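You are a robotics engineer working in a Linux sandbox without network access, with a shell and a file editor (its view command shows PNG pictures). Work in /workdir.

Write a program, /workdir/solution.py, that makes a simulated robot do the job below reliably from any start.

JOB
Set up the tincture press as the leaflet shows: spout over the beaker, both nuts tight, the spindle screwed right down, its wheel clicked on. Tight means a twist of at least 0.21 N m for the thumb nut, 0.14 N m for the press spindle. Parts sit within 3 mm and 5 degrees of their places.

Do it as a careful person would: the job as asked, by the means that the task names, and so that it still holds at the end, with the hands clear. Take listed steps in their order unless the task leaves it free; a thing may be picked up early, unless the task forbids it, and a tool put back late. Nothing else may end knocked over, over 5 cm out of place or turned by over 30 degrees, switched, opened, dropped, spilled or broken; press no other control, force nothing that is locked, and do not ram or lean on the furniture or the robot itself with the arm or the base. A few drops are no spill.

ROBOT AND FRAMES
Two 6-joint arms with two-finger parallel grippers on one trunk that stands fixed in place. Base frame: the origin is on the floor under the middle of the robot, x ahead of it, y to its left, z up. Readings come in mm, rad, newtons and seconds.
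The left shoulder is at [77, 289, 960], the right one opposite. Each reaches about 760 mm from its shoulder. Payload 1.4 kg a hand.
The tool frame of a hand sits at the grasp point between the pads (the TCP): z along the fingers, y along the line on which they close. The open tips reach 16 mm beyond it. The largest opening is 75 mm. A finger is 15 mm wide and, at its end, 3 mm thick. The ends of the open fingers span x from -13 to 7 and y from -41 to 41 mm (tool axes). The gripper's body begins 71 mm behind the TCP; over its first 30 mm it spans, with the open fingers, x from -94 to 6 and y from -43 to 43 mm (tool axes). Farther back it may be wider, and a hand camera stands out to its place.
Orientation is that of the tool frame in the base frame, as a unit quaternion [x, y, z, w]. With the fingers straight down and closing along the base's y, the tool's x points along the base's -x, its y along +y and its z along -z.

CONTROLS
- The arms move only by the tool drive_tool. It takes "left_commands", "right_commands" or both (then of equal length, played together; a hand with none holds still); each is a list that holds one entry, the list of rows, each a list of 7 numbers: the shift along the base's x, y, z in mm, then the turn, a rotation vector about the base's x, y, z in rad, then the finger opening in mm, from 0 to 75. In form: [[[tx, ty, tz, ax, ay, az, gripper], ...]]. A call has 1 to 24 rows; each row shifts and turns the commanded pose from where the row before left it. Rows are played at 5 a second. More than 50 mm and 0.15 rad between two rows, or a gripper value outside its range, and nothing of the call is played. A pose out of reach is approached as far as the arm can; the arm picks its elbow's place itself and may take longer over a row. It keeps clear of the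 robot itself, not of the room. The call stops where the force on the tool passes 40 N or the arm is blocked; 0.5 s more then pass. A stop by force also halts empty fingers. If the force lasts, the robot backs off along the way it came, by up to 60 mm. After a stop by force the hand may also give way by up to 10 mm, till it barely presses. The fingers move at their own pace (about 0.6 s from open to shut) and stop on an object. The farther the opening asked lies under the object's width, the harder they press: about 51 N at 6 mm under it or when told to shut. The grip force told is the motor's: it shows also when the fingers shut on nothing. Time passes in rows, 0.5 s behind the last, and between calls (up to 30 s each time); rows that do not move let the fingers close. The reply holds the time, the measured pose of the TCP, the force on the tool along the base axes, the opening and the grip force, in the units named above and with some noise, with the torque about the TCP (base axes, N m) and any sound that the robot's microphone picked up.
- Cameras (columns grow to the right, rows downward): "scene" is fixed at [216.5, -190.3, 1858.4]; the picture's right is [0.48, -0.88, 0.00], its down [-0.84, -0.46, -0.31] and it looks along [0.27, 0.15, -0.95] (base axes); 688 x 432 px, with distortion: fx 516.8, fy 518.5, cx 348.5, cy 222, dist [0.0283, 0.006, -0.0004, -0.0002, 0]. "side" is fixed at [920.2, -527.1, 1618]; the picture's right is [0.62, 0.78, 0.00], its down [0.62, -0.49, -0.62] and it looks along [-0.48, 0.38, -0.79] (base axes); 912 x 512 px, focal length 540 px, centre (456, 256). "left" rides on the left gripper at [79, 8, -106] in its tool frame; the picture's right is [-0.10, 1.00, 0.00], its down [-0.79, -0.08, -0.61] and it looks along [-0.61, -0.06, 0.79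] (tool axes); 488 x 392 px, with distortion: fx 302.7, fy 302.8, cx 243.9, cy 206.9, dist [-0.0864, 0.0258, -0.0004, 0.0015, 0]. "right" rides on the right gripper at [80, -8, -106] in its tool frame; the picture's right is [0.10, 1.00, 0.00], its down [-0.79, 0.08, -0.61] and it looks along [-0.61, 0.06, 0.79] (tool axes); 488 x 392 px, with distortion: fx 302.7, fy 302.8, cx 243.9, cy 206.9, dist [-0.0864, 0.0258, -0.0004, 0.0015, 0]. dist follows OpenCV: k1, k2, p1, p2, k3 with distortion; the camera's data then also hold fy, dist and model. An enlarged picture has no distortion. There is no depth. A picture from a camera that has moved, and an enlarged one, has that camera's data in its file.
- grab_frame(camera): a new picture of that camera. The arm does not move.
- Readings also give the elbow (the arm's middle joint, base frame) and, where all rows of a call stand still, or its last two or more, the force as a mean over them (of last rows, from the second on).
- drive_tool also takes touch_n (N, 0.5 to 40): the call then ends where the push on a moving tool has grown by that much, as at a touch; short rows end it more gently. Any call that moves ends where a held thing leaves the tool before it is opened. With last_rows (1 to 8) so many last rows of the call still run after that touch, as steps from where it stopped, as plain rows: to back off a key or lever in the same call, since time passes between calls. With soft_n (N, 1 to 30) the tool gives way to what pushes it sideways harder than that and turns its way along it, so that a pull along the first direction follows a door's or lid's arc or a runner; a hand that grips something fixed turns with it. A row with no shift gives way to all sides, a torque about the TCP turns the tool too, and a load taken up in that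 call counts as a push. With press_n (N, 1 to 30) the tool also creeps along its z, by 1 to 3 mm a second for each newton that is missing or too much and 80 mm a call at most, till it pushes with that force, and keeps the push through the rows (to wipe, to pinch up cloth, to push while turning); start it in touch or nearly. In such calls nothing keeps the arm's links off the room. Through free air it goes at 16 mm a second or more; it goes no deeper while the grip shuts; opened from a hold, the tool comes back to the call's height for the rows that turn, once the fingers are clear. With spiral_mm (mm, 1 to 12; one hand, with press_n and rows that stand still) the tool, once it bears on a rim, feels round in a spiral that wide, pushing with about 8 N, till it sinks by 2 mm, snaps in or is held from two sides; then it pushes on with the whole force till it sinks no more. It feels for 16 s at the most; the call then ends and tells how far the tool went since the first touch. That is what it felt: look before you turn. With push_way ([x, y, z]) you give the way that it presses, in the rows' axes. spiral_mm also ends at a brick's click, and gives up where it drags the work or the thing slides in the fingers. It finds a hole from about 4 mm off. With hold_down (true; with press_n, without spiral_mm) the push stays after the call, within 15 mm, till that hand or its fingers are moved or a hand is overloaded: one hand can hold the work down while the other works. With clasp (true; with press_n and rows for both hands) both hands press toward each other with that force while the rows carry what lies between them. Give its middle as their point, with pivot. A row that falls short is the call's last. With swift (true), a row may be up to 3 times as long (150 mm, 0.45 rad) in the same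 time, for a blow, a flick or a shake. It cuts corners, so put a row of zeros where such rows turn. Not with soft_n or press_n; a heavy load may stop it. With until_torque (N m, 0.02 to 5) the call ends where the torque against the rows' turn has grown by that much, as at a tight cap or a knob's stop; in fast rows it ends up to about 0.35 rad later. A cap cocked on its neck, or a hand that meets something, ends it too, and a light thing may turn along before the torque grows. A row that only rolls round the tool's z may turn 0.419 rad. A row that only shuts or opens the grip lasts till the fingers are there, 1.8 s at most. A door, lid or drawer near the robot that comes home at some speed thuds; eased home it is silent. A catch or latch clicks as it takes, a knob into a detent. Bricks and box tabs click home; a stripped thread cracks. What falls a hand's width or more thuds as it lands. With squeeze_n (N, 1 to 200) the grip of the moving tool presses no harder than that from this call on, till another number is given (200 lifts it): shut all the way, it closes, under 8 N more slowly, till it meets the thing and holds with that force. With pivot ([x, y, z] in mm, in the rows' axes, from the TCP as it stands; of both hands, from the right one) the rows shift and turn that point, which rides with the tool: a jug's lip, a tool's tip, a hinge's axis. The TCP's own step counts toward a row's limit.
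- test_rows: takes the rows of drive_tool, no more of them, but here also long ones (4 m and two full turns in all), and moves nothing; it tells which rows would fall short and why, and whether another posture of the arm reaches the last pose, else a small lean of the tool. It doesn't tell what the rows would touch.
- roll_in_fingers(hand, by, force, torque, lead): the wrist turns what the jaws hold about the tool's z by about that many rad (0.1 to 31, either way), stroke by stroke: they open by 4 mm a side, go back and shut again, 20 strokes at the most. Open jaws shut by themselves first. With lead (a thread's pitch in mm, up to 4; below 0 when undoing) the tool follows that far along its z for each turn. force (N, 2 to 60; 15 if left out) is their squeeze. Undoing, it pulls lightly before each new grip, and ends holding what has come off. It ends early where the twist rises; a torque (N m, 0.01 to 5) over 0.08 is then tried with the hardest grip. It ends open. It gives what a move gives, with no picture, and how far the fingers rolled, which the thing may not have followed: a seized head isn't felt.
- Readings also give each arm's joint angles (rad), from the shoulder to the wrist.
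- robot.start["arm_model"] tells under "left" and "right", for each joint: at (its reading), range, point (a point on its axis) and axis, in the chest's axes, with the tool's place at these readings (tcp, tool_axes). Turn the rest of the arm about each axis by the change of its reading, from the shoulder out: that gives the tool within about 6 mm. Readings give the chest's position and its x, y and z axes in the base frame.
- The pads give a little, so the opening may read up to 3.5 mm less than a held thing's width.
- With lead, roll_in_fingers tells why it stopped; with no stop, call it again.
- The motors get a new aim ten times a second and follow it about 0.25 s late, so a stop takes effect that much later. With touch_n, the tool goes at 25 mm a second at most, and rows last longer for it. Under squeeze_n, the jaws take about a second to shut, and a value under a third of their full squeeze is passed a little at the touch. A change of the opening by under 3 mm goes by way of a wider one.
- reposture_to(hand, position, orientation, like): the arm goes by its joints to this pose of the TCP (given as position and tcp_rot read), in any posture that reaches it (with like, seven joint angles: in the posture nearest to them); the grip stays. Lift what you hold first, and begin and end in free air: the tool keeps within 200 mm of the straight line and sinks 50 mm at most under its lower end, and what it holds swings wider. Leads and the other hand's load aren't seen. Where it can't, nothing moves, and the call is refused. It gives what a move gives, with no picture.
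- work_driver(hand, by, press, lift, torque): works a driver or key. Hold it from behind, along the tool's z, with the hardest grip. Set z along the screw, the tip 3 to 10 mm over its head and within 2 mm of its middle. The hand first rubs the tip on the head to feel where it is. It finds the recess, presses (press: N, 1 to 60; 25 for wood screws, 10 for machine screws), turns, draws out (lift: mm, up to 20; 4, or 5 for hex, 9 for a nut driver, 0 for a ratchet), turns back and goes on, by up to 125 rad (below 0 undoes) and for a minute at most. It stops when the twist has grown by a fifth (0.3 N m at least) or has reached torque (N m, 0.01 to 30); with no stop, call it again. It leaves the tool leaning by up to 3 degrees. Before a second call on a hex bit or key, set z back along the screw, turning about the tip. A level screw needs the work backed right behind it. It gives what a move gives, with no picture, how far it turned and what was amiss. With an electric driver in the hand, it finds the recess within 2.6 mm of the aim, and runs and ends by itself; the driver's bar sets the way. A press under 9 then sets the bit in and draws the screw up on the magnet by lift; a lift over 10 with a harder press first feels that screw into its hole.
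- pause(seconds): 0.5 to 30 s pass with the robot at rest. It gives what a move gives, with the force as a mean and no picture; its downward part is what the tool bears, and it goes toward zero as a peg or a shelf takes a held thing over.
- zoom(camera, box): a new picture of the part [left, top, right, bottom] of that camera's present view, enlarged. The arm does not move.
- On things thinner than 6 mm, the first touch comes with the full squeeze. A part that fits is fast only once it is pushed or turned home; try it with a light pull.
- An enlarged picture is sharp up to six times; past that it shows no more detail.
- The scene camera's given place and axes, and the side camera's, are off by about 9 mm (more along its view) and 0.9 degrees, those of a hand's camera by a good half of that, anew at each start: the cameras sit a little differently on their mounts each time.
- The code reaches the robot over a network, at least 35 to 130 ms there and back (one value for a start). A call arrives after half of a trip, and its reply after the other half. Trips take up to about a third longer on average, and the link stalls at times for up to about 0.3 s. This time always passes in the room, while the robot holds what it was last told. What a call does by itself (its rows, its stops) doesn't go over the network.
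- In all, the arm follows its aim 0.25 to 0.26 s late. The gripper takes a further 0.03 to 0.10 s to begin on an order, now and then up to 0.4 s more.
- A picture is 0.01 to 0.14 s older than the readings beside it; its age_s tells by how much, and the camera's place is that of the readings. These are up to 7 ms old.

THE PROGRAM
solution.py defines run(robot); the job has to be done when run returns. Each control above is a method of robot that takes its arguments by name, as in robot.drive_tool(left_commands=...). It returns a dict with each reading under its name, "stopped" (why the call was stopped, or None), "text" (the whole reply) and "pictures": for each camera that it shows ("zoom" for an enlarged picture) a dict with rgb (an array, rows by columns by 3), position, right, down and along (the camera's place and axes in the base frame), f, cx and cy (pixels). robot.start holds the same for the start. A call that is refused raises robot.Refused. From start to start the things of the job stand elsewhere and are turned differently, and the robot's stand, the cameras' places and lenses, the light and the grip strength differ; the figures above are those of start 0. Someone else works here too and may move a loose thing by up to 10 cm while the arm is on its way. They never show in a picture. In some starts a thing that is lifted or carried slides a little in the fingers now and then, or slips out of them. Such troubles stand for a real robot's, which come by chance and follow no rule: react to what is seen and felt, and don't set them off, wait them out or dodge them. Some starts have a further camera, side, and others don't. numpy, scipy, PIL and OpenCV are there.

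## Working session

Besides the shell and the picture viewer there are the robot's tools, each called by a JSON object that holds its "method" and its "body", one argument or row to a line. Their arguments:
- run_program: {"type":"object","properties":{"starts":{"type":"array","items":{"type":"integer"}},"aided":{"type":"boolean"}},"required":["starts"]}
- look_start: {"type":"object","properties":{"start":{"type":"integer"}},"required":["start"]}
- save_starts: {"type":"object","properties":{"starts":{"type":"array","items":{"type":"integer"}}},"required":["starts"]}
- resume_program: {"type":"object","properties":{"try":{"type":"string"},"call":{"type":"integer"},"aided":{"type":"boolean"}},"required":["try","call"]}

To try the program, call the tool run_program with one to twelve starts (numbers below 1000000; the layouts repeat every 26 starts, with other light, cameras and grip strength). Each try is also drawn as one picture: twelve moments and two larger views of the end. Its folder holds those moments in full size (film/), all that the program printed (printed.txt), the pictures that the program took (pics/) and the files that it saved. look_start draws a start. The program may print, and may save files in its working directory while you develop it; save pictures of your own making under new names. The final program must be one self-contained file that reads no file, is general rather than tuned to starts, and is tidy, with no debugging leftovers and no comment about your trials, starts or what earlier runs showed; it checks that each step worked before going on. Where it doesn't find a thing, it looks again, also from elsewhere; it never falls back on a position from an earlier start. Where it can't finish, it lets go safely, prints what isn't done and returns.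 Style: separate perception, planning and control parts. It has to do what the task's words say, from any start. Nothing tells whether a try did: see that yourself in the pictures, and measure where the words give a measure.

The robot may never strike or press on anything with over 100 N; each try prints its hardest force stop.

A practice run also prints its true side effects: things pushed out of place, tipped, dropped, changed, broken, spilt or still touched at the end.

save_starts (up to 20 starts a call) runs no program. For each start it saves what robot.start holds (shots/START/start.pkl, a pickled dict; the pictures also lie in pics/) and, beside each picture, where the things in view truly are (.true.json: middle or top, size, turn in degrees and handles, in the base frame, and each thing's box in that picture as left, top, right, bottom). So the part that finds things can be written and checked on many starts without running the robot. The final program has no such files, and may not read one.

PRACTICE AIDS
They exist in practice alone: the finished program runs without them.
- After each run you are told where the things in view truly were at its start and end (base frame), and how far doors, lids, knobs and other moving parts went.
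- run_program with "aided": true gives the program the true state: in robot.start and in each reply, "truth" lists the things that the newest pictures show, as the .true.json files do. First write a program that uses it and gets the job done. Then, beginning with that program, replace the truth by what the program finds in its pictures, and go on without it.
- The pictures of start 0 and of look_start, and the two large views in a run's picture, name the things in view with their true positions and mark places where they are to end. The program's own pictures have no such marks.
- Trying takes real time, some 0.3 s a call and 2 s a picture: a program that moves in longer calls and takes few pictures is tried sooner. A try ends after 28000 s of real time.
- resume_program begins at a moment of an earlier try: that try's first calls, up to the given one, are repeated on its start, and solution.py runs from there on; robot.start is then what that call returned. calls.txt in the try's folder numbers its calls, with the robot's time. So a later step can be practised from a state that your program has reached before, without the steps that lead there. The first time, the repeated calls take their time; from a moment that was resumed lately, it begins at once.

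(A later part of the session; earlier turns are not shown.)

```bash
cd /workdir; sed -n 301,560p src/50_plan.py
```

```text
def finishing_grips(models, step, seat, things):
    """(cost, side, grip) for each way in which an arm can do a step."""
    found = []
    for (side, model), grip in itertools.product(models.items(), grips(step.kind)):
        cost = put_at(model, step, seat, grip.tools[0], grip.width, things)[0]
        if cost < np.inf:
            found.append((cost + grip.cost + tilt_cost(grip.tools[0]), side, grip))
    return cheapest_first(found)


def cheapest_first(entries):
    return sorted(entries, key=lambda entry: entry[0])


def cheapest_pick(models, part, choices, things):
    """Of the choices (cost, side, grip), the one that is cheapest with its pick: (cost, side, pick) or None."""
    best = None
    for cost, side, grip in choices:
        if best and cost + 0.6 >= best[0]:
            break
        pick = best_pick(models[side], part, grip, things)
        if pick and (best is None or cost + pick.cost < best[0]):
            best = cost + pick.cost, side, pick
    return best


FOOTPRINTS = {'bar': [(x, 0, 21) for x in range(-66, 67, 22)], 'pan': [(0, 0, 42), (0, -54, 16)]}


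def free_places(part, things):
    """Level places on and between the boards with room for the part, as poses, and the gap round each."""
    usual = part.shape.spread if upright(part) else part.shape.radius
    circles = np.array(FOOTPRINTS.get(part.kind, [(0, 0, usual)]), float)
    turns = yaws(1 if part.shape.symmetric else 12, 2 * np.pi / len(symmetries(part.kind)))
    frame = workplace(things)
    poses = (shift(*grid(frame, (-420, -150), (420, 250), 15).T)[:, None] @ turns).reshape(-1, 4, 4)
    centres, radii = apply(poses, circles * [1, 1, 0]), circles[:, 2]
    level = (abs(apply(inverse(frame), centres)[..., :2] - [0, 50]) + radii[:, None] < [440, 210]).all((1, 2))
    for board in (thing for thing in things if thing.kind == 'board'):
        inside = ([125, 160] - abs(apply(inverse(board.pose), centres)[..., :2])).min(-1)
        poses[inside[:, 0] > 0, 2, 3] = BOARD_TOP
        level &= (inside > 0.7 * radii + 6).all(1) | (inside < -radii - 12).all(1)
    poses, centres = poses[level], centres[level]
    others = [thing for thing in things if thing.kind != 'board']
    gaps = np.min([clearance(others, centres + height * UP, radii, 1e3) for height in (12, 40)], 0)
    return poses[gaps > 14], gaps[gaps > 14]


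def possible_picks(models, part, tilts, things):
    """(cost, side, pick) for each way in which an arm can take the part where it is."""
    picks = [(side, best_pick(model, part, grip, things))
             for side, model in models.items() for grip in grips(part.kind, tilts)]
    return cheapest_first((pick.cost + pick.grip.cost + tilt_cost(part.pose @ pick.tool), side, pick)
                          for side, pick in picks if pick)


def tilt_cost(tool):
    return 3 * (np.pi - lean(tool)) ** 2 + (tool[..., 2, 0] < -0.01)


def handy_places(models, sides, part, things, allowed=None):
    """(cost, pose) for places to set a part down within easy reach of these arms: the best first, each unlike."""
    poses, gaps = free_places(part, things)
    spots = place(poses)
    costs = 100 / gaps + norm(spots - part.middle, axis=1) / 400
    for side in sides:
        costs += (np.maximum(abs(norm((spots - place(models[side].root))[:, :2], axis=1) - 380) - 60, 0) / 60) ** 2
    if allowed and len(spots):
        costs[~allowed(spots)] = np.inf
    while costs.min(initial=np.inf) < np.inf:
        k = costs.argmin()
        yield costs[k], poses[k]
        costs[(norm(spots - spots[k], axis=1) < 50) & (abs(wrap(heading(poses) - heading(poses[k]))) < 0.1)] = np.inf


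class Transfer:
    """Taking a part that has the pose start with a pick, and setting it down in the pose end."""

    def __init__(self, cost, side, pick, start, end):
        self.cost, self.side, self.pick, self.start, self.end = cost, side, pick, start, end


def transfers(models, part, picks, sides, things, allowed=None):
    """Ways to set the part down upright where it is handy for these arms, the likeliest first."""
    tries = 20 if part.shape.symmetric else 120
    for _, (price, pose) in zip(range(tries), handy_places(models, sides, part, things, allowed)):
        cost, side, pick = cheapest_first(
            (cost + best_put(models[side], part.kind, pick.tool, pick.grip.width, pose, 20, things)[0], side, pick)
            for cost, side, pick in picks)[0]
        if cost < np.inf:
            yield Transfer(cost + price, side, pick, part.pose, pose)


def plan_regrasp(models, part, finishers, things, allowed=None, hops=2):
    """The first of up to so many transfers after which a finishing grip can take the part; or None."""
    picks, ways, stages = possible_picks(models, part, FAR_TILTS, things), [], []
    for picker, finisher in itertools.product(models, models):
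        own = [entry for entry in picks if entry[1] == picker]
        if own and any(entry[1] == finisher for entry in finishers):
            enough = len(ways) + (2 if part.shape.symmetric else 6)
            for way in transfers(models, part, own, (picker, finisher), things, allowed):
                second = cheapest_pick(models, Thing(part.kind, way.end), finishers, things)
                (ways if second else stages).append(way)
                way.cost += second[0] if second else 0
                if len(ways) == enough:
                    break
    if not ways and hops > 1:
        stages = sorted(stages, key=lambda way: way.cost)[:12]
        return next((way for way in stages if plan_regrasp(models, Thing(part.kind, way.end), finishers, things,
                                                           allowed, hops - 1)), None)
    return min(ways, key=lambda way: way.cost, default=None)


def turning_transfers(models, part, picks, angle, things):
    """Ways to set a part down so that it leans by angle, the cheapest first."""
    ways = []
    poses = resting_poses(part.kind, angle, yaws(24))
    poses = np.concatenate([poses, poses @ spin('z', np.pi)])
    for side, model in models.items():
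        for _, (price, spot) in zip(range(3), handy_places(models, [side], part, things)):
            for cost, _, pick in (entry for entry in picks if entry[1] == side):
                tools = spot @ poses @ pick.grip.tools[0]
                costs = stance_costs(model, tools, things, min(pick.grip.width + RELEASE_SPARE, 75), 20 * UP)
                costs += cost + price + tilt_cost(tools)
                ways += [Transfer(costs[k], side, pick, part.pose, spot @ poses[k])
                         for k in np.flatnonzero(costs < np.inf)]
    return sorted(ways, key=lambda way: way.cost)


def plan_righting(models, part, things, hops=2):
    """A transfer after which a fallen part is more upright, or lies so that it can be made so; or None.

    A squat part may be let go still leaning a little: it falls flat by itself.
    """
    variants = [part, reversed_part(part)] if part.kind in REVERSIBLE else [part]
    picks = [possible_picks(models, variant, ALL_TILTS, things) for variant in variants]
    present = lean(levelled(part))
    leeways = (0, 10, 20) if part.shape.height < 1.5 * part.shape.spread else (0,)

    def ways_to(angle):
        return sorted((way for variant, own in zip(variants, picks)
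                       for way in turning_transfers(models, variant, own, angle, things)), key=lambda way: way.cost)

    for target, leeway in itertools.product(np.radians(RESTS[part.kind]), np.radians(leeways)):
        if target < present - 0.1 and (ways := ways_to(target + leeway)):
            return ways[0]
    tried = []
    for way in ways_to(present) if hops > 1 else ():
        if len(tried) < 14 and all(norm(as_vector(inverse(pose) @ way.end) / ([0.6] * 3 + [90] * 3)) > 1
                                   for pose in tried):
            tried.append(way.end)
            if plan_righting(models, Thing(part.kind, way.end), things, hops - 1):
                return way
    return None


# ======================================================================================
# Planning: a better place for the base
# ======================================================================================

# Points of the base, and how far from a shoulder they may be for the hand to work there at ease.
WORK_POINTS = np.array([(POST_X, POST_Y, 0), (-POST_X, POST_Y, 0), (0, POST_Y, 0), (0, RING_Y, 0)])
EASY_REACH = np.array([435, 435, 405, 480])
PLATE_OUTLINE = np.array([(x, y, 6) for x in np.linspace(-88, 88, 9) for y in np.linspace(-69, 69, 7)
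                          if abs(x) == 88 or abs(y) == 69])
TRAILING_LENGTH, NEAREST_TO_EDGE = 190.0, -200.0
POST_GRIP_HEIGHT, POST_OPENING = 82.0, 45.0


def awkwardness(models, base):
    """How far outside easy reach the work on a base with this pose lies."""
    points = apply(base, WORK_POINTS)
    radii = np.array([norm((points - place(model.root))[..., :2], axis=-1) for model in models.values()])
    return (((np.maximum(radii - EASY_REACH, 0) + np.maximum(270 - radii, 0)) / 30) ** 2).min(0).sum(-1)


def trail(base, post, way, length=TRAILING_LENGTH, count=8):
    """The base's poses while one of its posts is pulled along a straight way: it swings in behind that post."""
    poses = [base]
    for _ in range(count):
        point = place(poses[-1], post)
        lead = (point - place(poses[-1])) * [1, 1, 0]
        turn = np.cross(lead / norm(lead), way / count) / length
        poses.append(shift(*way / count) @ turned_about(point, turn) @ poses[-1])
    return np.array(poses)


def plate_gaps(poses, thing):
    """The gap between a thing and the base's plate in each of the poses."""
    if thing.shape.radius > 150:
        points = apply(inverse(thing.pose) @ poses, PLATE_OUTLINE).reshape(-1, 3)
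        return thing.shape.distance(points).reshape(len(poses), -1).min(1)
    beyond = abs(apply(inverse(poses) @ thing.pose, thing.shape.skin[::4])[..., :2]) - [88, 69]
    return norm(np.maximum(beyond, 0), axis=-1).min(1)


def clear_of_plate(poses, margin, spots):
    beyond = abs(apply(inverse(poses), spots)[..., :2]) - [88, 69]
    return norm(np.maximum(beyond, 0), axis=-1).min(0) > margin


class Pull:
    """A way to drag the base: the tool's pose at a post, its shift, poses that the base may take, parts in its way."""

    def __init__(self, side, tool, post, way, poses, blockers):
        self.side, self.tool, self.post, self.way, self.poses, self.blockers = side, tool, post, way, poses, blockers
        self.back = -55 * tool[:3, 2] + 10 * UP
        self.end = poses[8] #DBG


def post_holds(models, base, post, way, things):
    """(cost, side, tool) of the best hold on a post for a pull, or None."""
    tools = np.concatenate([shift(*place(base.pose, post) + POST_GRIP_HEIGHT * UP) @ yaws(24)
                            @ spin('y', np.pi + tilt) @ shift(2, 0, -6) for tilt in np.radians((50, 62, -50, -62))])
    holds = []
    for side, model in models.items():
        costs = stance_costs(model, tools, things + [base], POST_OPENING, 10 * UP - 55 * tools[:, :3, 2])
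        usable = np.flatnonzero(costs < np.inf)
        for share in (0.5, 1.0) if len(usable) else ():
            costs[usable] += stance_costs(model, shift(*way * share) @ tools[usable], things, POST_OPENING,
                                          (25 * way / norm(way)) if share == 1 else -way / 2)
        holds.append((costs.min(), side, tools[costs.argmin()]))
    best = cheapest_first(holds)[0]
    return best if best[0] < np.inf else None


def plan_pull(models, base, things, parts, lengths=(135, 1000)):
    """The best pull that makes the base less awkward, or None; the parts may be cleared away for it.

    If possible, there is also room for the base to swing in faster or more slowly, as by these trailing lengths.
    """
    fixed = [thing for thing in things if thing not in parts and thing is not base]
    to_workplace, present, pulls = inverse(workplace(things)), awkwardness(models, base.pose), []
    for post, distance, turn in itertools.product(WORK_POINTS[:2], range(40, 221, 20), yaws(24)):
        way = distance * turn[:3, 0]
        poses = trail(base.pose, post, way)
        cost = awkwardness(models, poses[-1])
        if cost > 0.7 * present:
            continue
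        poses = np.concatenate([poses, *(trail(base.pose, post, way, length, 4)[1:] for length in lengths)])
        if apply(to_workplace @ poses, PLATE_OUTLINE)[..., 1].min() < NEAREST_TO_EDGE:
            continue
        gaps = np.array([plate_gaps(poses, thing) for thing in fixed if thing.kind in ('board', 'leaflet')])
        if (gaps.min(1) > np.minimum(14, gaps[:, 0] - 2)).all():
            blockers = [part for part in parts if (gap := plate_gaps(poses, part)).min() < min(20, gap[0] - 2)]
            pulls.append((cost + distance / 100 + 1.5 * len(blockers), post, way, poses, blockers))
    best = None
    for attempt, (cost, post, way, poses, blockers) in enumerate(cheapest_first(pulls)):
        if attempt > 60 or (best and cost > best[0] - 1):
            break
        hold = post_holds(models, base, post, way, [thing for thing in things if thing not in (base, *blockers)])
        if hold and (best is None or cost + hold[0] / 4 < best[0]):
            best = cost + hold[0] / 4, Pull(hold[1], hold[2], post, way, poses, blockers)
    if best is None and lengths and present > 2.5:
        return plan_pull(models, base, things, parts, ())
```

```bash
cd /workdir; cat src/60_arm.py
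```

```text
# ======================================================================================
# Control: the arms and the cameras
# ======================================================================================

FRICTION_LAG = np.array([4.5, 13, 8, 6.5, 6.5, 5.5]) / 1000
STICK_SLIP = np.array([2, 2.5, 3.5, 3.5, 2.5, 2]) / 1000
STIFFNESS = np.array([200.0, 200.0, 200.0, 10.0, 10.0, 10.0])
WEIGHTS = {'beaker': 0.65, 'strainer': 0.2, 'pan': 0.9, 'basket': 2.0, 'pouch': 0.5, 'ram': 0.4, 'sleeve': 0.65,
           'bar': 2.0, 'nut': 0.4, 'spindle': 1.4, 'wheel': 0.6}
ROWS_A_CALL = 24
MISHAPS = 'out of reach', 'leant on something'


class Rig:
    """The robot with its two arms; every reply's readings are passed on to them."""

    def __init__(self, robot):
        self.robot = robot
        self.arms = {side: Arm(self, side, robot.start) for side in ('left', 'right')}

    def call(self, name, **arguments):
        try:
            reply = getattr(self.robot, name)(**arguments)
        except self.robot.Refused as refusal:
            raise Setback(f'{name} was refused: {refusal}') from None
        D.call(name, arguments, reply) #DBG
        for arm in self.arms.values():
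            if f'{arm.side}_position' in reply:
                arm.note(reply)
        return reply

    def lens(self, camera, pose):
        """A camera's whole view from a pose, good for its geometry only."""
        data = self.robot.start['pictures'][camera]
        return Picture(data['rgb'], data['f'], (data['cx'], data['cy']), pose)

    def zoom(self, camera, pixel, magnification):
        """An enlarged picture round a pixel of the camera's whole view."""
        size = np.array(self.robot.start['pictures'][camera]['rgb'].shape[1::-1])
        half = size / 2 / np.clip(magnification, 1, 6)
        middle = np.clip(pixel, half, size - half)
        box = [int(round(v)) for v in (*(middle - half), *(middle + half))]
        return self.call('zoom', camera=camera, box=box)['pictures']['zoom']


class Arm:
    """Moves one arm to true poses, making up for its calibrated errors and for the friction in its joints.

    load is the part that the hand holds, posed in tool axes, and grip the way in which it is held.
    """

    def __init__(self, rig, side, start):
        self.rig, self.side = rig, side
        self.nominal = ArmModel(side, 0 * USUAL_ERROR)
        self.model = ArmModel(side, USUAL_ERROR)
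        self.read, self.slack, self.sounds = None, np.zeros(6), []
        self.note(start)
        self.aim, self.aim_known = self.read.copy(), False
        self.opening = 75.0
        self.load = self.grip = None
        self.model.mount = inverse(self.nominal.tool(self.read)) @ given_camera_pose(start['pictures'][side])

    def note(self, reply):
        read = np.array(reply[f'{self.side}_joint angles'], float)[[0, 1, 3, 4, 5, 6]]
        slope = self.nominal.jacobian(read)[3:]
        read += slope.T @ np.linalg.solve(slope @ slope.T + 150 ** 2 * np.eye(3),
                                          reply[f'{self.side}_position'] - place(self.nominal.tool(read)))
        if self.read is not None:
            self.slack = np.clip(self.slack + (read - self.read) / np.maximum(self.model.error[PLAY], 1e-3), -1, 1)
        self.read = read
        self.torques = self.model.load(read + self.model.error[OFFSET])
        self.width = reply[f'{self.side}_gripper_width']
        self.force = np.array(reply[f'{self.side}_contact_force'])
        self.moment = np.array(reply[f'{self.side}_moment'])

    @property
    def q(self):
        return self.read + self.model.bias(self.torques, self.slack)

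    @property
    def tool(self):
        return self.model.tool(self.q)

    @property
    def held(self):
        """The load, posed in the base frame."""
        return Thing(self.load.kind, self.tool @ self.load.pose)

    def steps(self, waypoints, pace):
        """True joint angles for each row: pace mm a row at most, easing in and out."""
        corners = np.vstack([self.q, waypoints])
        marks = np.r_[0, np.cumsum(sweep(corners[1:], corners[:-1]))]
        rows = []
        for a, b, start, stop in zip(corners, corners[1:], marks, marks[1:]):
            fine = self.model.tool(a + (b - a) * np.linspace(0, 1, 5)[:, None])
            change = as_vector(inverse(fine[:-1]) @ fine[1:])
            size = 4 * max(norm(change[:, 3:], axis=1).max(), 325 * norm(change[:, :3], axis=1).max(), 1e-3)
            done = 0.0
            while done < 1:
                here = start + done * (stop - start)
                left = marks[-1] - here
                done = min(1.0, done + min(pace, 12 + here, 4 + 0.55 * left) / size)
                rows.append(a + (b - a) * done)
        return np.array(rows)

    def follow(self, waypoints, pace=40.0):
        self.run(self.steps(waypoints, pace))

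    def run(self, postures, **options):
        """Goes through true joint angles, a row for each, leading each moving joint by what friction holds it back."""
        way, mark, aims = np.zeros(6), self.q, []
        for q in postures:
            moving = abs(q - mark) > 0.002
            way, mark = np.where(moving, np.sign(q - mark), way), np.where(moving, q, mark)
            read = q - self.model.bias(self.model.load(q), np.where(way != 0, way, self.slack))
            aims.append(np.where(way != 0, read + FRICTION_LAG * way, self.read))
        return self.command(aims, **options)

    def retrace(self, postures):
        """Goes back a little along the postures that it was going through."""
        here = sweep(postures, self.q).argmin()
        with suppress(Blocked):
            self.follow(postures[max(here - 3, 0):here + 1][::-1], 15.0)

    def reset_aim(self):
        """Makes the motors aim at where the arm is: after a stop or a press their aim is not known."""
        self.aim, self.aim_known = self.read.copy(), False
        tool = self.nominal.tool(self.aim)
        with suppress(Setback):
            reply = self.rig.call('reposture_to', hand=self.side, position=place(tool).tolist(),
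                                  orientation=Rotation.from_matrix(tool[:3, :3]).as_quat().tolist(),
                                  like=np.insert(self.aim, 2, 0.0).tolist())
            self.aim_known = not reply['stopped']
        D.p('reset aim', self.aim_known, (self.read - self.aim) * 1e3) #DBG

    def droop(self, q):
        """How far the weight of the load bends the joints."""
        if self.load is None:
            return np.zeros(6)
        heights = place(self.nominal.tool(q + 1e-3 * np.eye(7, 6)), self.load.middle)[:, 2]
        return WEIGHTS[self.load.kind] * (heights[6] - heights[:6]) / STIFFNESS

    def command(self, aims, **options):
        """Sends the motors' aims. Returns False if a torque that was asked for ended the motion early."""
        if not np.isfinite(aims).all():
            raise Setback(f'the {self.side} arm does not reach')
        aims = np.clip([aim - self.droop(aim) for aim in aims], JOINT_RANGE[0] + 0.004, JOINT_RANGE[1] - 0.004)
        tools = self.nominal.tool(np.array([self.aim, *aims]))
        turns = Rotation.from_matrix(tools[1:, :3, :3] @ np.swapaxes(tools[:-1, :3, :3], 1, 2)).as_rotvec()
        rows = np.c_[np.diff(tools[:, :3, 3], axis=0), turns, np.full(len(turns), self.opening)]
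        sizes = np.maximum(norm(rows[:, :3], axis=1) / 49.9, norm(turns, axis=1) / 0.1499)
        parts = np.ceil(sizes / (3 if options.get('swift') else 1) + 1e-9).astype(int)
        rows[:, :6] /= parts[:, None]
        rows = np.repeat(rows, parts, axis=0)
        for part in np.array_split(rows, np.ceil(len(rows) / ROWS_A_CALL)):
            reply = self.drive(part.tolist(), **options)
            trouble = reply['stopped'] or next((words for words in MISHAPS if words in reply['text']), None)
            if trouble:
                D.p('TROUBLE', D.brief(reply)) #DBG
                self.reset_aim()
                if 'until_torque' in options and 'torque' in trouble:
                    return False
                raise Blocked(f'the {self.side} arm was stopped: {trouble}')
        self.aim = aims[-1]
        D.track(self) #DBG
        return True

    def drive(self, rows, **options):
        reply = self.rig.call('drive_tool', **{f'{self.side}_commands': [rows]}, **options)
        self.sounds += [line for line in reply['text'].splitlines() if line.startswith('heard')]
        if self.load and 'left the tool' in (reply['stopped'] or ''):
            kind, self.load = self.load.kind, None
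            self.reset_aim()
            raise Setback(f'the {kind} has slipped out of the fingers')
        return reply

    def heard(self, word):
        return any(word in sound for sound in self.sounds)

    def reaches(self, goal):
        return self.model.room(self.model.joints(goal[None]))[0] > 0.02

    def line(self, goal):
        """Joint angles along the straight way to a tool pose."""
        change = as_vector(inverse(self.tool) @ goal)
        q = self.model.joints(between(self.tool, goal, 1 + int(max(norm(change[3:]) / 12, norm(change[:3]) / 0.1))))
        if self.model.room(q).min() < 0:
            raise Setback(f'the {self.side} arm does not reach')
        return q

    def move(self, goal, pace=15.0):
        self.follow(self.line(goal), pace)

    def back_off(self):
        """Draws the hand back from what lies between its fingers."""
        for back in (35 * UP, -40 * self.tool[:3, 2], 22 * UP):
            if self.reaches(shift(*back) @ self.tool):
                return self.move(shift(*back) @ self.tool)

    def wiggle(self, goal, middle, radius, twist):
        """Circles sideways round a pose and twists about the vertical through middle, to help a part in."""
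        beat = np.arange(1, ROWS_A_CALL + 1)
        size, angle = abs(np.sin(np.pi * beat / ROWS_A_CALL)) ** 0.7, beat * 2 * np.pi / 7
        twists = shift(*middle) @ spin('z', twist * size * np.sin(beat * 2 * np.pi / 5)) @ shift(*-middle)
        self.run(self.model.joints(shift(radius * size * np.cos(angle), radius * size * np.sin(angle)) @ twists @ goal))

    def press(self, force, **options):
        """Pushes straight down with a force, then eases off."""
        self.drive([[0.0] * 6 + [self.opening]] * 12, press_n=force, push_way=[0, 0, -1], **options)
        D.p('pressed', self.force, D.brief(D.last)) #DBG
        self.reset_aim()

    def error(self, goal, point, q=None):
        """Turn and shift (base axes) from the tool to a pose, taken at a point that rides with the tool."""
        tool = self.model.tool(self.q if q is None else q)
        turn = Rotation.from_matrix(goal[:3, :3] @ np.swapaxes(tool[..., :3, :3], -1, -2)).as_rotvec()
        return np.concatenate([turn, place(goal, point) - place(tool, point)], -1)

    def fine_step(self, goal, point, weights):
        """Joint steps toward a pose. A joint that moves at all stops a little at random, so few are moved."""
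        error = self.error(goal, point) * weights
        slope = (error - self.error(goal, point, self.q + 1e-4 * np.eye(6)) * weights).T / 1e-4
        scatter = (slope ** 2).sum(0)
        best = np.inf, None
        for chosen in map(np.array, itertools.product((False, True), repeat=6)):
            step = np.zeros(6)
            columns = slope[:, chosen]
            step[chosen] = np.linalg.solve(columns.T @ columns + np.diag(0.004 * scatter[chosen]), columns.T @ error)
            cost = ((error - slope @ step) ** 2).sum() + (scatter * chosen * STICK_SLIP ** 2).sum()
            best = min(best, (cost, tuple(step)))
        return np.array(best[1])

    def settle(self, goal, point, weights, within, tries=6):
        """Nudges the tool till its weighted error is small, asking less each time; a joint that sticks is pushed harder."""
        extra = np.zeros(6)
        for count in range(tries):
            D.p('   settle', self.error(goal, point) * [1e3, 1e3, 1e3, 1, 1, 1], norm(self.error(goal, point) * weights)) #DBG
            step = self.fine_step(goal, point, weights)
            if norm(self.error(goal, point) * weights) < within * (1 + count / 3) or not step.any():
                break
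            way, before = np.sign(step), self.read
            extra *= extra * way >= 0
            step += self.model.error[PLAY] * (way - self.slack) * abs(way)
            aim = before + step + FRICTION_LAG * way * np.minimum(0.7 + abs(step) / 0.02, 1) + extra * abs(way)
            self.command(np.linspace(before, aim, 3)[1:])
            extra += 0.0035 * way * ((self.read - before) * way < 0.3 * abs(step))

    def shoulder_step(self, q, point, drop):
        """The step of the shoulder joint alone that lowers a point of the tool by drop."""
        step = np.array([0, 1.0, 0, 0, 0, 0])
        slope = (place(self.model.tool(q), point) - place(self.model.tool(q + 1e-3 * step), point))[2] / 1e-3
        return step * drop / slope

    def sink(self, point, drop):
        """Lowers the tool by the shoulder alone: with the other joints at rest, it strays least."""
        step = self.shoulder_step(self.q, point, drop)
        first = self.read + FRICTION_LAG * np.sign(step) / 2
        self.command(np.linspace(first, self.read + step + FRICTION_LAG * np.sign(step), 5))

    def relax(self):
        """Takes the push off whatever the hand touches."""
        self.command([self.read])

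    def set_fingers(self, opening, **options):
        self.opening = float(np.clip(opening, 0, 75))
        if self.drive([[0.0] * 6 + [self.opening]], **options)['stopped']:
            self.reset_aim()

    def picture(self, point, radius):
        """A picture of the hand's camera that holds a ball round the point."""
        mount = self.model.mount
        whole = self.rig.lens(self.side, self.tool @ mount)
        data = self.rig.zoom(self.side, whole.pixels(point), whole.size[1] / 2 / (radius * whole.scale(point)))
        return Picture(data['rgb'], data['f'], (data['cx'], data['cy']), self.tool @ mount, mount, self.width)
```

```bash
cd /workdir; cat src/70_room.py
```

```text
# ======================================================================================
# Control: getting about and looking round
# ======================================================================================

PARKED = np.array([-2.2, -0.2, 1.65, 1.4, np.pi / 2, 0.0])
AHEAD = np.array([0.0, -0.2, 1.65, 1.4, np.pi / 2, 0.0])
WHOLE_TABLE = np.array([(x, y, TABLE) for x in (-100, 1050) for y in (-800, 900)])
SEARCH_LOW, SEARCH_HIGH = (-560, -240), (560, 400)
BASE_VIEWS = 7
MM = np.array([1e3, 1e3, 1e3, 1, 1, 1]) #DBG


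class Room:
    """What is known of the things on the table, and the means to keep that up to date.

    press holds the base and the parts that are in their places; placed is a part that has been let go on
    the press but is not yet known to be right.
    """

    def __init__(self, robot):
        self.rig = Rig(robot)
        self.arms = self.rig.arms
        self.cameras = {name: given_camera_pose(robot.start['pictures'][name])
                        for name in ('scene', 'side') if name in robot.start['pictures']}
        self.aligned = set()
        self.things, self.press, self.placed = [], [], None
        self.sightings, self.stands, self.false_finds = [], [], []
        self.vain_searches = 0

    @property
    def models(self):
        return {side: arm.model for side, arm in self.arms.items()}

    @property
    def base(self):
        return self.press[0]

    @property
    def loose(self):
        return [thing for thing in self.things if thing.kind in RESTS and thing not in (*self.press, self.placed)]

    def missing(self):
        """The kinds of the parts whose places are not known."""
        return list((Counter(step.kind for step in STEPS) - Counter(thing.kind for thing in self.things)).elements())

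    def others(self, *left_out):
        return [thing for thing in self.things if thing not in left_out]

    def obstacles(self, *left_out):
        return self.others(*left_out) + [TRUNK]

    # ---- getting about

    def travel(self, arm, goal, opening=None, margin=22.0):
        """Takes the arm, with what it holds, round all things to the joint angles goal."""
        things = self.obstacles()
        arm.opening = arm.opening if opening is None else opening
        width = arm.width if arm.load else max(arm.opening, arm.width)
        if not np.isfinite(goal).all() or arm_clearance(arm.model, goal, things, arm.opening) < -3:
            raise Setback(f'the {arm.side} arm has no room where it is to go')
        path = plan_path(arm.model, arm.q, goal, lambda q: arm_clearance(arm.model, q, things, width, arm.load), margin)
        if not arm.aim_known:
            arm.reset_aim()
        postures = np.vstack([arm.q, arm.steps(path, 32.0 if arm.load else 45.0)])
        try:
            arm.run(postures[1:])
        except Blocked:
            arm.retrace(postures)
            raise

    def come_down_to(self, arm, tool, opening=None):
        """Travels to a tool pose, arriving from as far above as the arm reaches."""
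        rise = next((rise for rise in (26, 18, 10) if arm.reaches(shift(z=rise) @ tool)), 0)
        self.travel(arm, arm.model.joints(shift(z=rise) @ tool), opening)
        if rise:
            arm.move(tool, 10.0)

    def swing(self, arm, posture=PARKED):
        """Brings the arm to a resting posture; parked, it is out of the other's way and out of the cameras' views."""
        for last_try in (False, False, True):
            try:
                if abs(arm.q - posture).max() > 0.2:
                    self.travel(arm, posture, margin=35.0)
                return
            except Setback:
                if last_try:
                    raise
                arm.back_off()

    def use(self, side):
        self.swing(self.arms['left' if side == 'right' else 'right'])
        return self.arms[side]

    # ---- looking round

    def look(self, camera, pose, area):
        """A view from above on the points of area, joined from enlarged pictures, with the robot left blank."""
        whole = self.rig.lens(camera, pose)
        pixels = whole.pixels(area)
        low, high = np.clip([pixels.min(0) - 10, pixels.max(0) + 10], 0, whole.size)
        counts = np.ceil((high - low + 1) / whole.size * 0.9 * TOP_VIEW_SCALE / whole.scale(area.mean(0))).astype(int)
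        magnification = 0.93 * (whole.size * counts / (high - low + 1)).min()
        tiles = [self.rig.zoom(camera, low + (high - low) * (np.array(tile) + 0.5) / counts, magnification)
                 for tile in np.ndindex(*counts)]
        picture = top_view(tiles, pose, area)
        for hull in TRUNK_HULLS + [hull for arm in self.arms.values() for hull in arm.model.hulls(arm.q, arm.width)]:
            picture.blank_out(hull)
        return picture

    def fixed_views(self, area):
        """(camera, picture) for the fixed cameras, with the arms first aside and then ahead."""
        for posture, camera in itertools.product((PARKED, AHEAD), self.cameras):
            for arm in self.arms.values():
                self.swing(arm, posture)
            yield camera, self.look(camera, self.cameras[camera], area)

    def views(self):
        """(picture, part of the table) for views of the workplace from ever other places, at last from the hands."""
        frame = workplace(self.things)
        corners = apply(frame, box_corners((*SEARCH_LOW, 0), (*SEARCH_HIGH, 70)))
        for camera, picture in self.fixed_views(corners):
            if camera not in self.aligned:
                self.move_camera(camera, picture, align_camera(picture, self.others(*self.loose)))
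            yield picture, (frame, SEARCH_LOW, SEARCH_HIGH)
        for spot in grid(np.eye(4), SEARCH_LOW, SEARCH_HIGH, 300):
            view = plan_view(self.models, place(frame, spot), self.obstacles())
            if view:
                arm, low, high = self.use(view[0]), spot[:2] - 180, spot[:2] + 180
                self.travel(arm, view[1], 75, margin=40)
                corners = apply(frame, box_corners((*low, 0), (*high, 0)))
                yield self.look(arm.side, arm.tool @ arm.model.mount, corners), (frame, low, high)

    def move_camera(self, camera, picture, move):
        D.p('camera', camera, as_vector(inverse(picture.pose) @ move @ picture.pose) * MM) #DBG
        picture.move_camera(move)
        self.cameras[camera] = move @ self.cameras[camera]
        self.aligned.add(camera)

    def plausible(self, part):
        """Whether a find is within reach, and has not twice turned out to be nothing."""
        reach = min(norm((part.middle - place(model.root))[:2]) for model in self.models.values())
        return reach < 780 and sum(other.kind == part.kind and norm(other.middle - part.middle) < 15
                                   for other in self.false_finds) < 2

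    def add_parts(self, picture, area):
        found = find_parts(picture, self.missing(), self.things, area, self.plausible)
        D.found(self, picture, found) #DBG
        self.things += found

    def survey(self):
        """The first look: finds the base, the boards, the leaflet and such parts as are in sight."""
        for camera, picture in self.fixed_views(WHOLE_TABLE):
            try:
                base, move = find_base(picture)
                self.move_camera(camera, picture, move)
                fixed = find_boards(picture, base)
            except Setback:
                self.aligned.clear()
                continue
            frame = workplace(fixed)
            self.things, self.press = [base, *fixed, find_leaflet(picture, frame)[1]], [base]
            return self.add_parts(picture, (frame, SEARCH_LOW, SEARCH_HIGH))
        raise Setback('the base and the boards are not in sight')

    def search(self, press_moved=False):
        """Checks that the known things are still there, and looks for the missing parts till all are found."""
        for count, (picture, area) in enumerate(self.views()):
            if count == 0:
                self.check_parts(picture)
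                self.check_press(picture, press_moved)
            if self.missing():
                self.add_parts(picture, area)
            if not self.missing():
                self.vain_searches = 0
                return
        self.vain_searches += 1
        self.false_finds.clear()

    def check_parts(self, picture):
        for part in self.loose:
            if picture.sees(part) and not self.perched(part):
                score, thing = locate(picture, part, self.others(part), 10)
                score += likeness(picture, thing, self.things)
                D.p('check', part.kind, score, thing.middle - part.middle) #DBG
                if score < 0.33:
                    self.things.remove(part)

    def check_press(self, picture, press_moved):
        """If the press has moved, it is measured anew by both hands."""
        group = self.press + [self.placed] * bool(self.placed)
        move, score = refind(picture, self.press, 130, 0.8)
        change = as_vector(inverse(self.base.pose) @ move @ self.base.pose)
        D.p('check press', score, change * MM, D.pic('press', picture.halved, moved(group, move))) #DBG
        if score > 0.3 and (press_moved or norm(change[3:]) > 8 or abs(change[2]) > 0.05):
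            self.shift_press(move)
            self.add_stand()
            for side in self.arms:
                self.sight_base_from_views(side, max(2, BASE_VIEWS - self.count_sightings(side)))

    def perched(self, part):
        """Whether a part lies on the press and not on the table."""
        return part.middle[2] - place(rest(part, self.things), part.shape.middle)[2] > 9

    # ---- calibration

    def add_stand(self):
        self.stands.append((*place(self.base.pose)[:2], heading(self.base.pose)))

    def count_sightings(self, side):
        return sum(sighting[0] == side for sighting in self.sightings)

    def shift_press(self, move):
        for thing in self.press + [self.placed] * bool(self.placed):
            thing.pose = move @ thing.pose

    def calibrate_mount(self, arm):
        """Measures where the hand's camera sits, from pictures of the fingers; tells whether that worked."""
        pictures, openings = [], []
        for opening in (30, 75):
            arm.set_fingers(opening)
            picture = arm.picture(place(arm.tool), 45)
            picture.pose, picture.mount = arm.model.mount, None
            pictures.append(picture)
            openings.append(arm.width)
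        mount, score = measure_mount(pictures, openings)
        D.p('mount', arm.side, score, as_vector(inverse(arm.model.mount) @ mount) * MM) #DBG
        if score > 0.45:
            arm.model.mount = mount
        return score > 0.45

    def sight_base(self, arm):
        """Measures the base with the hand's camera and calibrates anew; tells whether the base was found."""
        reach = (70, 40, 25)[min(2, self.count_sightings(arm.side))]
        picture = arm.picture(place(self.base.pose @ SIGHT_POINT), 110 + reach)
        hiders = self.others(*self.press)
        found = moved(self.press, slide_search(picture, self.press, reach, hiders)[0])
        move, score = fit([picture], found, found[0].pose @ SIGHT_POINT, [0.1] * 3 + [20] * 3, hiders,
                          (8, 6, 6, 4, 4, 2.5, 1.5, 1.2))
        D.p('sight', arm.side, score, as_vector(inverse(self.base.pose) @ move @ found[0].pose) * MM, D.pic('sight', picture, moved(found, move), hiders)) #DBG
        if score < 0.3:
            return False
        seen = inverse(picture.pose) @ move @ found[0].pose
        self.sightings.append((arm.side, len(self.stands) - 1, arm.read, arm.torques, arm.slack, seen))
        models, stands = calibrate(self.models, self.sightings, self.stands)
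        for side, model in models.items():
            self.arms[side].model = model
        self.shift_press(on_table(*stands[-1]) @ inverse(self.base.pose))
        return True

    def sight_base_from_views(self, side, count):
        """Looks at the base from so many places, and from spare ones where that fails."""
        arm, seen = self.use(side), 0
        views = plan_base_views(arm.model, self.base.pose, self.obstacles(), count + 4)
        views, spares = views[:count], views[count:]
        while views:
            view = views.pop(int(sweep(np.array(views), arm.q).argmin()))
            with suppress(Setback):
                self.travel(arm, view, 75, margin=40)
                seen += self.sight_base(arm)
            if spares and seen + len(views) < count:
                views.append(spares.pop(0))

    def calibrate_arms(self):
        """Calibrates both arms on the base, and carries the correction of its place over to all that was seen."""
        self.add_stand()
        supposed = self.base.pose
        for side, arm in self.arms.items():
            for posture in (arm.q, AHEAD, PARKED):
                self.swing(arm, posture)
                if self.calibrate_mount(arm):
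                    break
            self.sight_base_from_views(side, BASE_VIEWS)
            D.p('cal', side, np.round(arm.model.error * np.r_[[1e3] * 18, MM, MM, 1, 1, 1], 1).tolist(), place(self.base.pose), np.degrees(heading(self.base.pose))) #DBG
        if len(self.sightings) < 4:
            raise Setback('the cameras on the hands do not find the base')
        move = self.base.pose @ inverse(supposed)
        for thing in self.others(self.base):
            thing.pose = move @ thing.pose
        for camera in self.aligned:
            self.cameras[camera] = move @ self.cameras[camera]
```

```bash
cd /workdir; cat src/80_skills.py
```

```text
# ======================================================================================
# Control: the skills
# ======================================================================================

SQUEEZE = {'beaker': 25, 'strainer': 18, 'pan': 45, 'basket': 25, 'pouch': 20, 'ram': 30, 'sleeve': 30, 'bar': 50,
           'nut': 45, 'spindle': 45, 'wheel': 60}
RUNNING_SQUEEZE, FULL_SQUEEZE, WRIST_FRICTION = 12, 200, 0.09


def sits(step, off, held=False):
    """Whether a part with this turn and shift from its seat is in it; one that is still held is judged harder."""
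    tilt, yaw = norm(off[:2]), 0.0 if SHAPES[step.kind].symmetric else abs(off[2])
    play = 6.0 if step.kind == 'pouch' else 2.2 if step.kind == 'strainer' and held else 3.2
    rise = 3.0 if step.torque else np.clip(0.4 * step.entry, 2.0 if held else 2.8, 5.0)
    slant = 0.16 if step.kind == 'pouch' else 0.07 if held else 0.085
    return tilt < slant and yaw < 0.055 and norm(off[3:5]) < play and off[5] < rise


class Skills(Room):
    """Taking, putting, screwing and dragging, each guided by the hand's camera."""

    # ---- taking

    def inspect(self, arm, part):
        """Measures a loose part from close by; one that is not there is forgotten."""
        picture = arm.picture(part.middle, part.shape.radius + 30)
        if self.perched(part):
            score, thing = locate_placed(picture, part, self.press)
        else:
            score, thing = locate(picture, part, self.others(part), 24)
        D.p('inspect', part.kind, score, 'shift', thing.middle - part.middle, 'at', thing.middle, 'lean', np.degrees(lean(thing.pose)), D.true(thing), D.pic(part.kind, picture, [thing], self.others(part))) #DBG
        if score < 0.27:
            self.things.remove(part)
            self.false_finds.append(part)
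            raise Setback(f'the {part.kind} is not where it was')
        part.pose = thing.pose

    def take(self, side, part, pick):
        arm, things, perched = self.use(side), self.obstacles(part), self.perched(part)
        D.p('take', part.kind, side, 'cost', pick.cost, 'tilt', np.degrees(np.arctan2(pick.grip.tools[0, 2, 0], -pick.grip.tools[0, 2, 2])), 'open', pick.opening, 'back', pick.back) #DBG
        for _ in range(3):
            self.travel(arm, arm.model.joints(shift(*pick.back) @ part.pose @ pick.tool), pick.opening)
            self.inspect(arm, part)
            pick = best_pick(arm.model, part, pick.grip, things, arm.tool)
            if pick is None:
                raise Setback(f'the {part.kind} cannot be taken as planned')
            tool = part.pose @ pick.tool
            if norm(arm.error(shift(*pick.back) @ tool, (0, 0, 0)) * [100, 100, 100, 1, 1, 1]) < 25:
                break
        arm.opening = pick.opening
        arm.follow(arm.model.joints(np.array([shift(*pick.back * share) @ tool for share in (0.9, 0.6, 0.3, 0)])), 14.0)
        pose, score = locate_held(self.close_up(arm, part), part, arm.tool, self.press[1:])
        D.p('between', score, as_vector(inverse(part.pose) @ pose) * MM) #DBG
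        if score < 0.2:
            raise Setback(f'the {part.kind} is not between the fingers')
        part.pose = pose
        arm.settle(pose @ pick.tool, (0, 0, 10), np.array([20, 20, 20, 0.8, 0.8, 0.8]), 1.0)
        held = inverse(arm.tool) @ pose
        arm.set_fingers(0, squeeze_n=SQUEEZE[part.kind])
        D.p('width', arm.width, pick.grip.width) #DBG
        if abs(arm.width + 1 - pick.grip.width) > 5:
            arm.set_fingers(pick.opening)
            raise Setback(f'the fingers missed the {part.kind}')
        self.things.remove(part)
        arm.load, arm.grip = Thing(part.kind, shift(y=-place(held @ pick.tool)[1]) @ held), pick.grip
        if perched and self.holds_fast(arm):
            self.placed = self.let_go(arm, arm.held.pose)
            raise Setback(f'the {part.kind} is stuck on the press')
        arm.move(shift(*pick.back * 0.7) @ arm.tool)
        self.check_load(arm, self.close_up(arm, arm.held), loose=pick.grip.cost > 6)
        return arm

    @staticmethod
    def close_up(arm, part):
        return arm.picture(part.middle, max(part.shape.radius + 12, 42))

    def check_load(self, arm, picture, loose=False):
        """Measures how the held part lies in the fingers."""
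        pose, score = locate_held(picture, arm.held, arm.tool, self.press[1:], loose)
        if score < 0.3 and not loose:
            return self.check_load(arm, picture, loose=True)
        D.p('load', score, as_vector(shift(z=-8) @ inverse(arm.tool) @ pose @ inverse(arm.load.pose) @ shift(z=8)) * MM, 'w', arm.width, D.pic('load', picture, [Thing(arm.load.kind, pose)], self.press[1:])) #DBG
        if arm.width < arm.grip.width - 8 or (score < 0.2 and arm.grip.width < 8):
            kind, arm.load = arm.load.kind, None
            raise Setback(f'the {kind} is no longer held')
        arm.load.pose = inverse(arm.tool) @ pose

    # ---- putting

    def let_go(self, arm, pose):
        """Opens the fingers as far as they have room; returns the part, which now has this pose."""
        part, arm.load = Thing(arm.load.kind, pose), None
        self.things.append(part)
        with suppress(Blocked):
            arm.relax()
        arm.set_fingers(arm.grip.width + RELEASE_SPARE)
        if arm.width < arm.opening - 4:
            D.p('HEMMED', arm.width, arm.opening) #DBG
            arm.set_fingers(arm.width - 1)
        return part

    def set_down(self, arm, pose):
        """Puts the load on the table."""
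        kind, hold = arm.load.kind, inverse(arm.load.pose)
        cost, pose = best_put(arm.model, kind, hold, arm.grip.width, pose, 18, self.obstacles(), False)
        if cost == np.inf:
            raise Setback(f'the {kind} cannot be put down as it is held')
        self.come_down_to(arm, shift(z=18) @ pose @ hold)
        self.check_load(arm, self.close_up(arm, arm.held))
        arm.move(shift(z=-3) @ pose @ inverse(arm.load.pose), 6.0)
        D.p('down', arm.held.middle, as_vector(inverse(pose) @ arm.held.pose) * MM) #DBG
        if norm(place(arm.held.pose) - place(pose)) > 10:
            arm.back_off()
            raise Setback(f'the {kind} does not get down to the table')
        self.let_go(arm, rest(arm.held, self.things, tipping=False))
        arm.back_off()

    def transfer(self, part, way):
        D.p('transfer', part.kind, 'to', place(way.end), 'lean', np.degrees(lean(way.end))) #DBG
        part.pose = way.start
        self.set_down(self.take(way.side, part, way.pick), way.end)

    def clear_away(self, part, allowed):
        """Moves a part to one of the allowed spots."""
        takers = cheapest_first((grip.cost + tilt_cost(grip.tools[0]), side, grip)
                                for side in self.arms for grip in grips(part.kind))
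        way = (plan_regrasp(self.models, part, takers, self.obstacles(part), allowed)
               or not upright(part) and plan_righting(self.models, part, self.obstacles(part)))
        if not way:
            raise Setback(f'the {part.kind} cannot be moved out of the way')
        self.transfer(part, way)

    # ---- fitting

    def sight_press(self, arm, pictures, pose, hiders):
        """Where a pose on the press lies for this arm, going by its pictures (the last one a wide one)."""
        move = slide_search(pictures[-1], self.press, 12, hiders, level=False)[0]
        more, score = fit(pictures, moved(self.press, move), pose, [0.008] * 3 + [2.5] * 3, hiders)
        D.p('press', score, 'drift', as_vector(inverse(pose) @ more @ move @ pose) * MM, [D.pic('press', p, moved(self.press, more @ move) + hiders) for p in pictures]) #DBG
        if score < 0.28:
            raise Setback('the press is not as expected')
        return more @ move @ pose

    def sight_seat(self, arm, pose, loose=False):
        """Measures the load and the press in the same pictures; returns the pose on the press as this arm has it."""
        close = arm.picture(arm.held.middle - 8 * UP, max(arm.load.shape.radius + 20, 45))
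        self.check_load(arm, close, loose)
        return self.sight_press(arm, [close, arm.picture(arm.held.middle, 500)], pose, [arm.held])

    def sight_placed(self, arm, pose):
        """Measures the placed part; returns its turn and shift from a pose, and that pose as this arm has it."""
        part = self.placed
        close = arm.picture(part.middle, max(part.shape.radius + 20, 45))
        seat = self.sight_press(arm, [close, arm.picture(part.middle, 500)], pose, [part])
        drift = seat @ inverse(pose)
        score, thing = locate_placed(close, Thing(part.kind, drift @ part.pose), moved(self.press, drift))
        D.p('placed', score, as_vector(inverse(seat) @ thing.pose) * MM, D.true(thing), D.pic('placed', close, [thing], moved(self.press, drift))) #DBG
        if score < 0.2:
            self.things.remove(part)
            self.placed = None
            raise Setback(f'the {part.kind} is not on the press')
        part.pose = inverse(drift) @ thing.pose
        return as_vector(inverse(seat) @ thing.pose), seat

    @staticmethod
    def offset(arm, seat):
        """Turn and shift of the load from its seat."""
        return as_vector(inverse(seat) @ arm.held.pose)

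    def enter(self, arm, step, seat, aside):
        """Lines the load up just over where it engages, aside mm off along the view; lowers it if that worked."""
        foot, view = place(arm.load.pose), (arm.tool @ arm.model.mount)[:3, 2] * [1, 1, 0]
        goal = shift(*(step.entry * UP + aside * view / (norm(view) + 0.05))) @ seat @ inverse(arm.load.pose)
        q = arm.model.joints(goal)
        high = abs(place(goal, foot)[2] - SHOULDER_HEIGHT) < 110
        hover = arm.model.tool(q - arm.shoulder_step(q, foot, 4)) if high else shift(z=4) @ goal
        arm.move(hover, 6.0)
        arm.settle(hover, foot, np.array([25, 25, 80 if step.kind in ('bar', 'pan') else 5, 1, 1, 0.4]), 0.65)
        D.p('hover', self.offset(arm, seat) * MM) #DBG
        if norm(arm.error(hover, foot) * [40, 40, 15, 1, 1, 0.6]) > 4.5:
            return False
        if high:
            arm.sink(foot, self.offset(arm, seat)[5] - step.entry + 6)
        else:
            arm.move(shift(z=-6) @ goal, 6.0)
        D.p('entered', self.offset(arm, seat) * MM) #DBG
        return True

    def lower(self, arm, seat, height, wiggles):
        """Brings the load down to a height over its seat, wiggling it where it catches; tells whether it got there."""
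        for attempt in range(wiggles + 1):
            arm.move(shift(z=height or -3) @ seat @ inverse(arm.load.pose), 7.0)
            reached = self.offset(arm, seat)[5]
            D.p('lowered', self.offset(arm, seat) * MM, arm.force) #DBG
            if reached < height + 2.2:
                return True
            if attempt < wiggles:
                goal = shift(z=max(reached - 7, height - 4)) @ seat @ inverse(arm.load.pose)
                arm.wiggle(goal, place(seat), 2.0 + attempt, 0.015 * (not arm.load.shape.symmetric))
                D.p('wiggled', self.offset(arm, seat) * MM) #DBG
        return False

    def tries_to_enter(self, arm, step, pose):
        """Brings the load to the mouth of its seat again and again; each time gives the seat as this arm has it."""
        for attempt, aside in enumerate((0, 0, 0.9, -0.9, 1.8, -1.8)):
            seat = self.sight_seat(arm, pose, loose=attempt > 0)
            if self.enter(arm, step, seat, aside):
                yield seat
            arm.move(shift(z=step.entry + HOVER - self.offset(arm, seat)[5]) @ arm.tool, 8.0)
        raise Setback(f'the {step.kind} does not go in')

    def insert(self, arm, step, pose):
        """Puts the load into its seat."""
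        for attempt, seat in enumerate(self.tries_to_enter(arm, step, pose)):
            if step.kind in ('sleeve', 'bar') and self.offset(arm, seat)[5] > step.entry - 2.5:
                self.feel_in(arm, seat)
            if (self.offset(arm, seat)[5] < step.entry - 2
                    or attempt and self.lower(arm, seat, max(step.entry - 7, 0), 1)):
                self.lower(arm, seat, step.release, 3)
            off = self.offset(arm, self.sight_seat(arm, pose, loose=True))
            D.p('inserted', off * MM) #DBG
            if sits(step, off - [0, 0, 0, 0, 0, step.release], held=True):
                return

    def feel_in(self, arm, seat):
        """Feels round for the mouth of the seat, if the load is near enough to find it."""
        if norm(self.offset(arm, seat)[3:5]) < 4:
            arm.press(6, spiral_mm=4)
            D.p('felt', self.offset(arm, seat) * MM, D.true(arm.held)) #DBG

    @staticmethod
    def holds_fast(arm):
        """Whether the load stays where it is under a light pull."""
        start = arm.tool
        with suppress(Blocked):
            arm.move(shift(z=10) @ start, 6.0)
        rise = place(arm.tool)[2] - place(start)[2]
        D.p('pull', rise, arm.force) #DBG
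        if rise < 5:
            arm.move(start, 6.0)
        return rise < 5

    # ---- screwing

    @staticmethod
    def turn(arm, start, hold, angle, lead, torque):
        """Turns a part clockwise from a pose, sinking by lead for each rad; tells whether it stayed under a torque."""
        angles = np.linspace(0, angle, 1 + int(np.ceil(angle / 0.143)))[1:]
        tools = start @ shift(z=-lead * angles) @ spin('z', -angles) @ hold
        free = arm.run(arm.model.joints(tools), until_torque=torque)
        D.p('stroke', free, as_vector(inverse(tools[-1]) @ arm.tool) * MM, arm.force, 'Mz %.2f' % arm.moment[2], 'lag6 %.1f' % ((arm.aim - arm.read)[5] * 1e3), arm.width) #DBG
        return free

    def start_thread(self, arm, step, pose, stroke):
        """Sets the load on its thread and gives it a first turn; returns its height over its seat."""
        for seat in self.tries_to_enter(arm, step, pose):
            if norm(self.offset(arm, seat)[3:5]) > 1.2:
                self.feel_in(arm, seat)
            off = self.offset(arm, self.sight_seat(arm, pose, loose=True))
            D.p('on thread', off * MM) #DBG
            if sits(step, off - [0, 0, 0, 0, 0, step.entry - 2], held=True):
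                hold = inverse(arm.load.pose)
                with suppress(Blocked):
                    self.turn(arm, shift(z=off[5] - 3) @ seat, hold, stroke, step.pitch / (2 * np.pi), 0.25)
                if self.holds_fast(arm):
                    return off[5] - step.pitch * stroke / (2 * np.pi)
                arm.move(shift(z=8) @ arm.tool)
                self.travel(arm, arm.model.joints(shift(z=step.entry + HOVER) @ pose @ hold))

    @staticmethod
    def tighten(arm, axis, torque):
        """Turns on in small steps till the twist is well over a torque; returns the twist that was reached."""
        start, twists = arm.tool, [0.0]
        for angle in np.arange(1, 25) * 0.025:
            arm.run(arm.model.joints(np.array([turned_about(axis, -angle * UP) @ start] * 3)))
            twists.append(arm.moment[2] - WRIST_FRICTION)
            if min(twists[-2:]) > 1.4 * torque or twists[-1] > 2.3 * torque:
                break
        D.p('tighten', np.array(twists[1:]) * 100, 'turned %.0f' % (-as_vector(arm.tool @ inverse(start))[2] * 1e3), arm.force, 'lag6 %.1f' % ((arm.aim - arm.read)[5] * 1e3)) #DBG
        arm.relax()
        return np.mean(twists[-2:])

    def screw_down(self, arm, step, grip, pose, stroke):
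        """Runs the placed part down in strokes with a light grip till it is snug, then tightens it with a hard one."""
        part, hold, lead = self.placed, grip.tools[0], step.pitch / (2 * np.pi)
        off, seat = self.sight_placed(arm, pose)
        height, snug, twist = off[5], False, 0.0
        arm.move(shift(z=height) @ seat @ hold, 12.0)
        for _ in range(int(1.3 * step.entry / (lead * stroke)) + 8):
            guess = Thing(part.kind, shift(z=height) @ seat)
            picture = self.close_up(arm, guess)
            score, thing = locate_placed(picture, guess, self.press[1:], 5)
            off = as_vector(inverse(seat) @ thing.pose)
            D.p('  seen', score, off * MM, 'height', height, D.true(thing), D.pic('screw', picture, [thing], self.press[1:])) #DBG
            if score < 0.2:
                raise Setback(f'the {part.kind} is not on its thread')
            seat, height = seat @ shift(*off[3:5] / 3), (height + off[5]) / 2
            part.pose = shift(z=height) @ pose
            arm.settle(shift(z=height) @ seat @ hold, (0, 0, 10), np.array([15, 15, 2, 0.7, 0.7, 0.7]), 1.2, 2)
            arm.set_fingers(0, squeeze_n=FULL_SQUEEZE if snug else RUNNING_SQUEEZE)
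            if abs(arm.width + 1 - grip.width) > 5:
                raise Setback(f'the fingers missed the {part.kind}')
            if snug:
                twist = self.tighten(arm, place(seat), step.torque)
                snug = twist > step.torque / 2
            else:
                snug = not self.turn(arm, shift(z=height - 0.5) @ seat, hold, stroke, lead, 0.15)
            arm.set_fingers(grip.width + 16)
            if twist > 1.4 * step.torque:
                return
            turned = (0.5 - heading(inverse(seat) @ arm.tool @ inverse(hold))) % (2 * np.pi) - 0.5
            height -= lead * turned
            back = np.linspace(turned, 0, 1 + int(np.ceil(abs(turned) / 0.4)))
            arm.run(arm.model.joints(shift(z=height) @ seat @ spin('z', -np.r_[back, 0]) @ hold), swift=True)
        raise Setback(f'the {part.kind} does not get tight')

    def click_on(self, arm, step, pose):
        """Pushes the wheel onto the spindle till it is heard to snap in, or holds under a pull."""
        arm.sounds.clear()
        for seat in self.tries_to_enter(arm, step, pose):
            if self.offset(arm, seat)[5] > step.entry - 3.5:
                self.feel_in(arm, seat)
            else:
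                self.lower(arm, seat, 0, 0)
            for force in (10, 18):
                if self.offset(arm, seat)[5] < step.entry - 4 and not arm.heard('snap'):
                    arm.press(force)
            D.p('wheel', arm.sounds, self.offset(arm, seat) * MM, D.true(arm.held)) #DBG
            if arm.heard('snap') or (self.offset(arm, seat)[5] < 3 and self.holds_fast(arm)):
                return

    # ---- dragging

    def drag(self, pull):
        """Takes the base by a post and pulls it over the table."""
        arm = self.use(pull.side)
        D.p('drag', pull.side, pull.way, 'from', place(self.base.pose), np.degrees(heading(self.base.pose)), 'to', place(pull.end), np.degrees(heading(pull.end))) #DBG
        self.travel(arm, arm.model.joints(shift(*pull.back) @ pull.tool), POST_OPENING)
        tool = self.sight_press(arm, [arm.picture(place(pull.tool), 500)], pull.tool, [])
        arm.move(tool, 12.0)
        arm.set_fingers(0, squeeze_n=40)
        D.p('post width', arm.width) #DBG
        try:
            if abs(arm.width - 17) > 5:
                raise Setback('the fingers missed the post')
            goal, ahead, lead = shift(*pull.way) @ tool, pull.way / norm(pull.way), 20.0
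            for _ in range(3):
                arm.move(shift(*lead * ahead) @ goal, 8.0)
                D.p('dragged', place(arm.tool) - place(goal), arm.force) #DBG
                short = (place(goal) - place(arm.tool)) @ ahead
                if short < 12:
                    break
                lead = min(lead + short, 90.0)
        except Blocked:
            pass
        finally:
            arm.relax()
            self.shift_press(trail(self.base.pose, pull.post, (place(arm.tool) - place(tool)) * [1, 1, 0])[-1]
                             @ inverse(self.base.pose))
            arm.set_fingers(POST_OPENING)
            with suppress(Setback):
                arm.move(shift(*pull.back) @ arm.tool)
```

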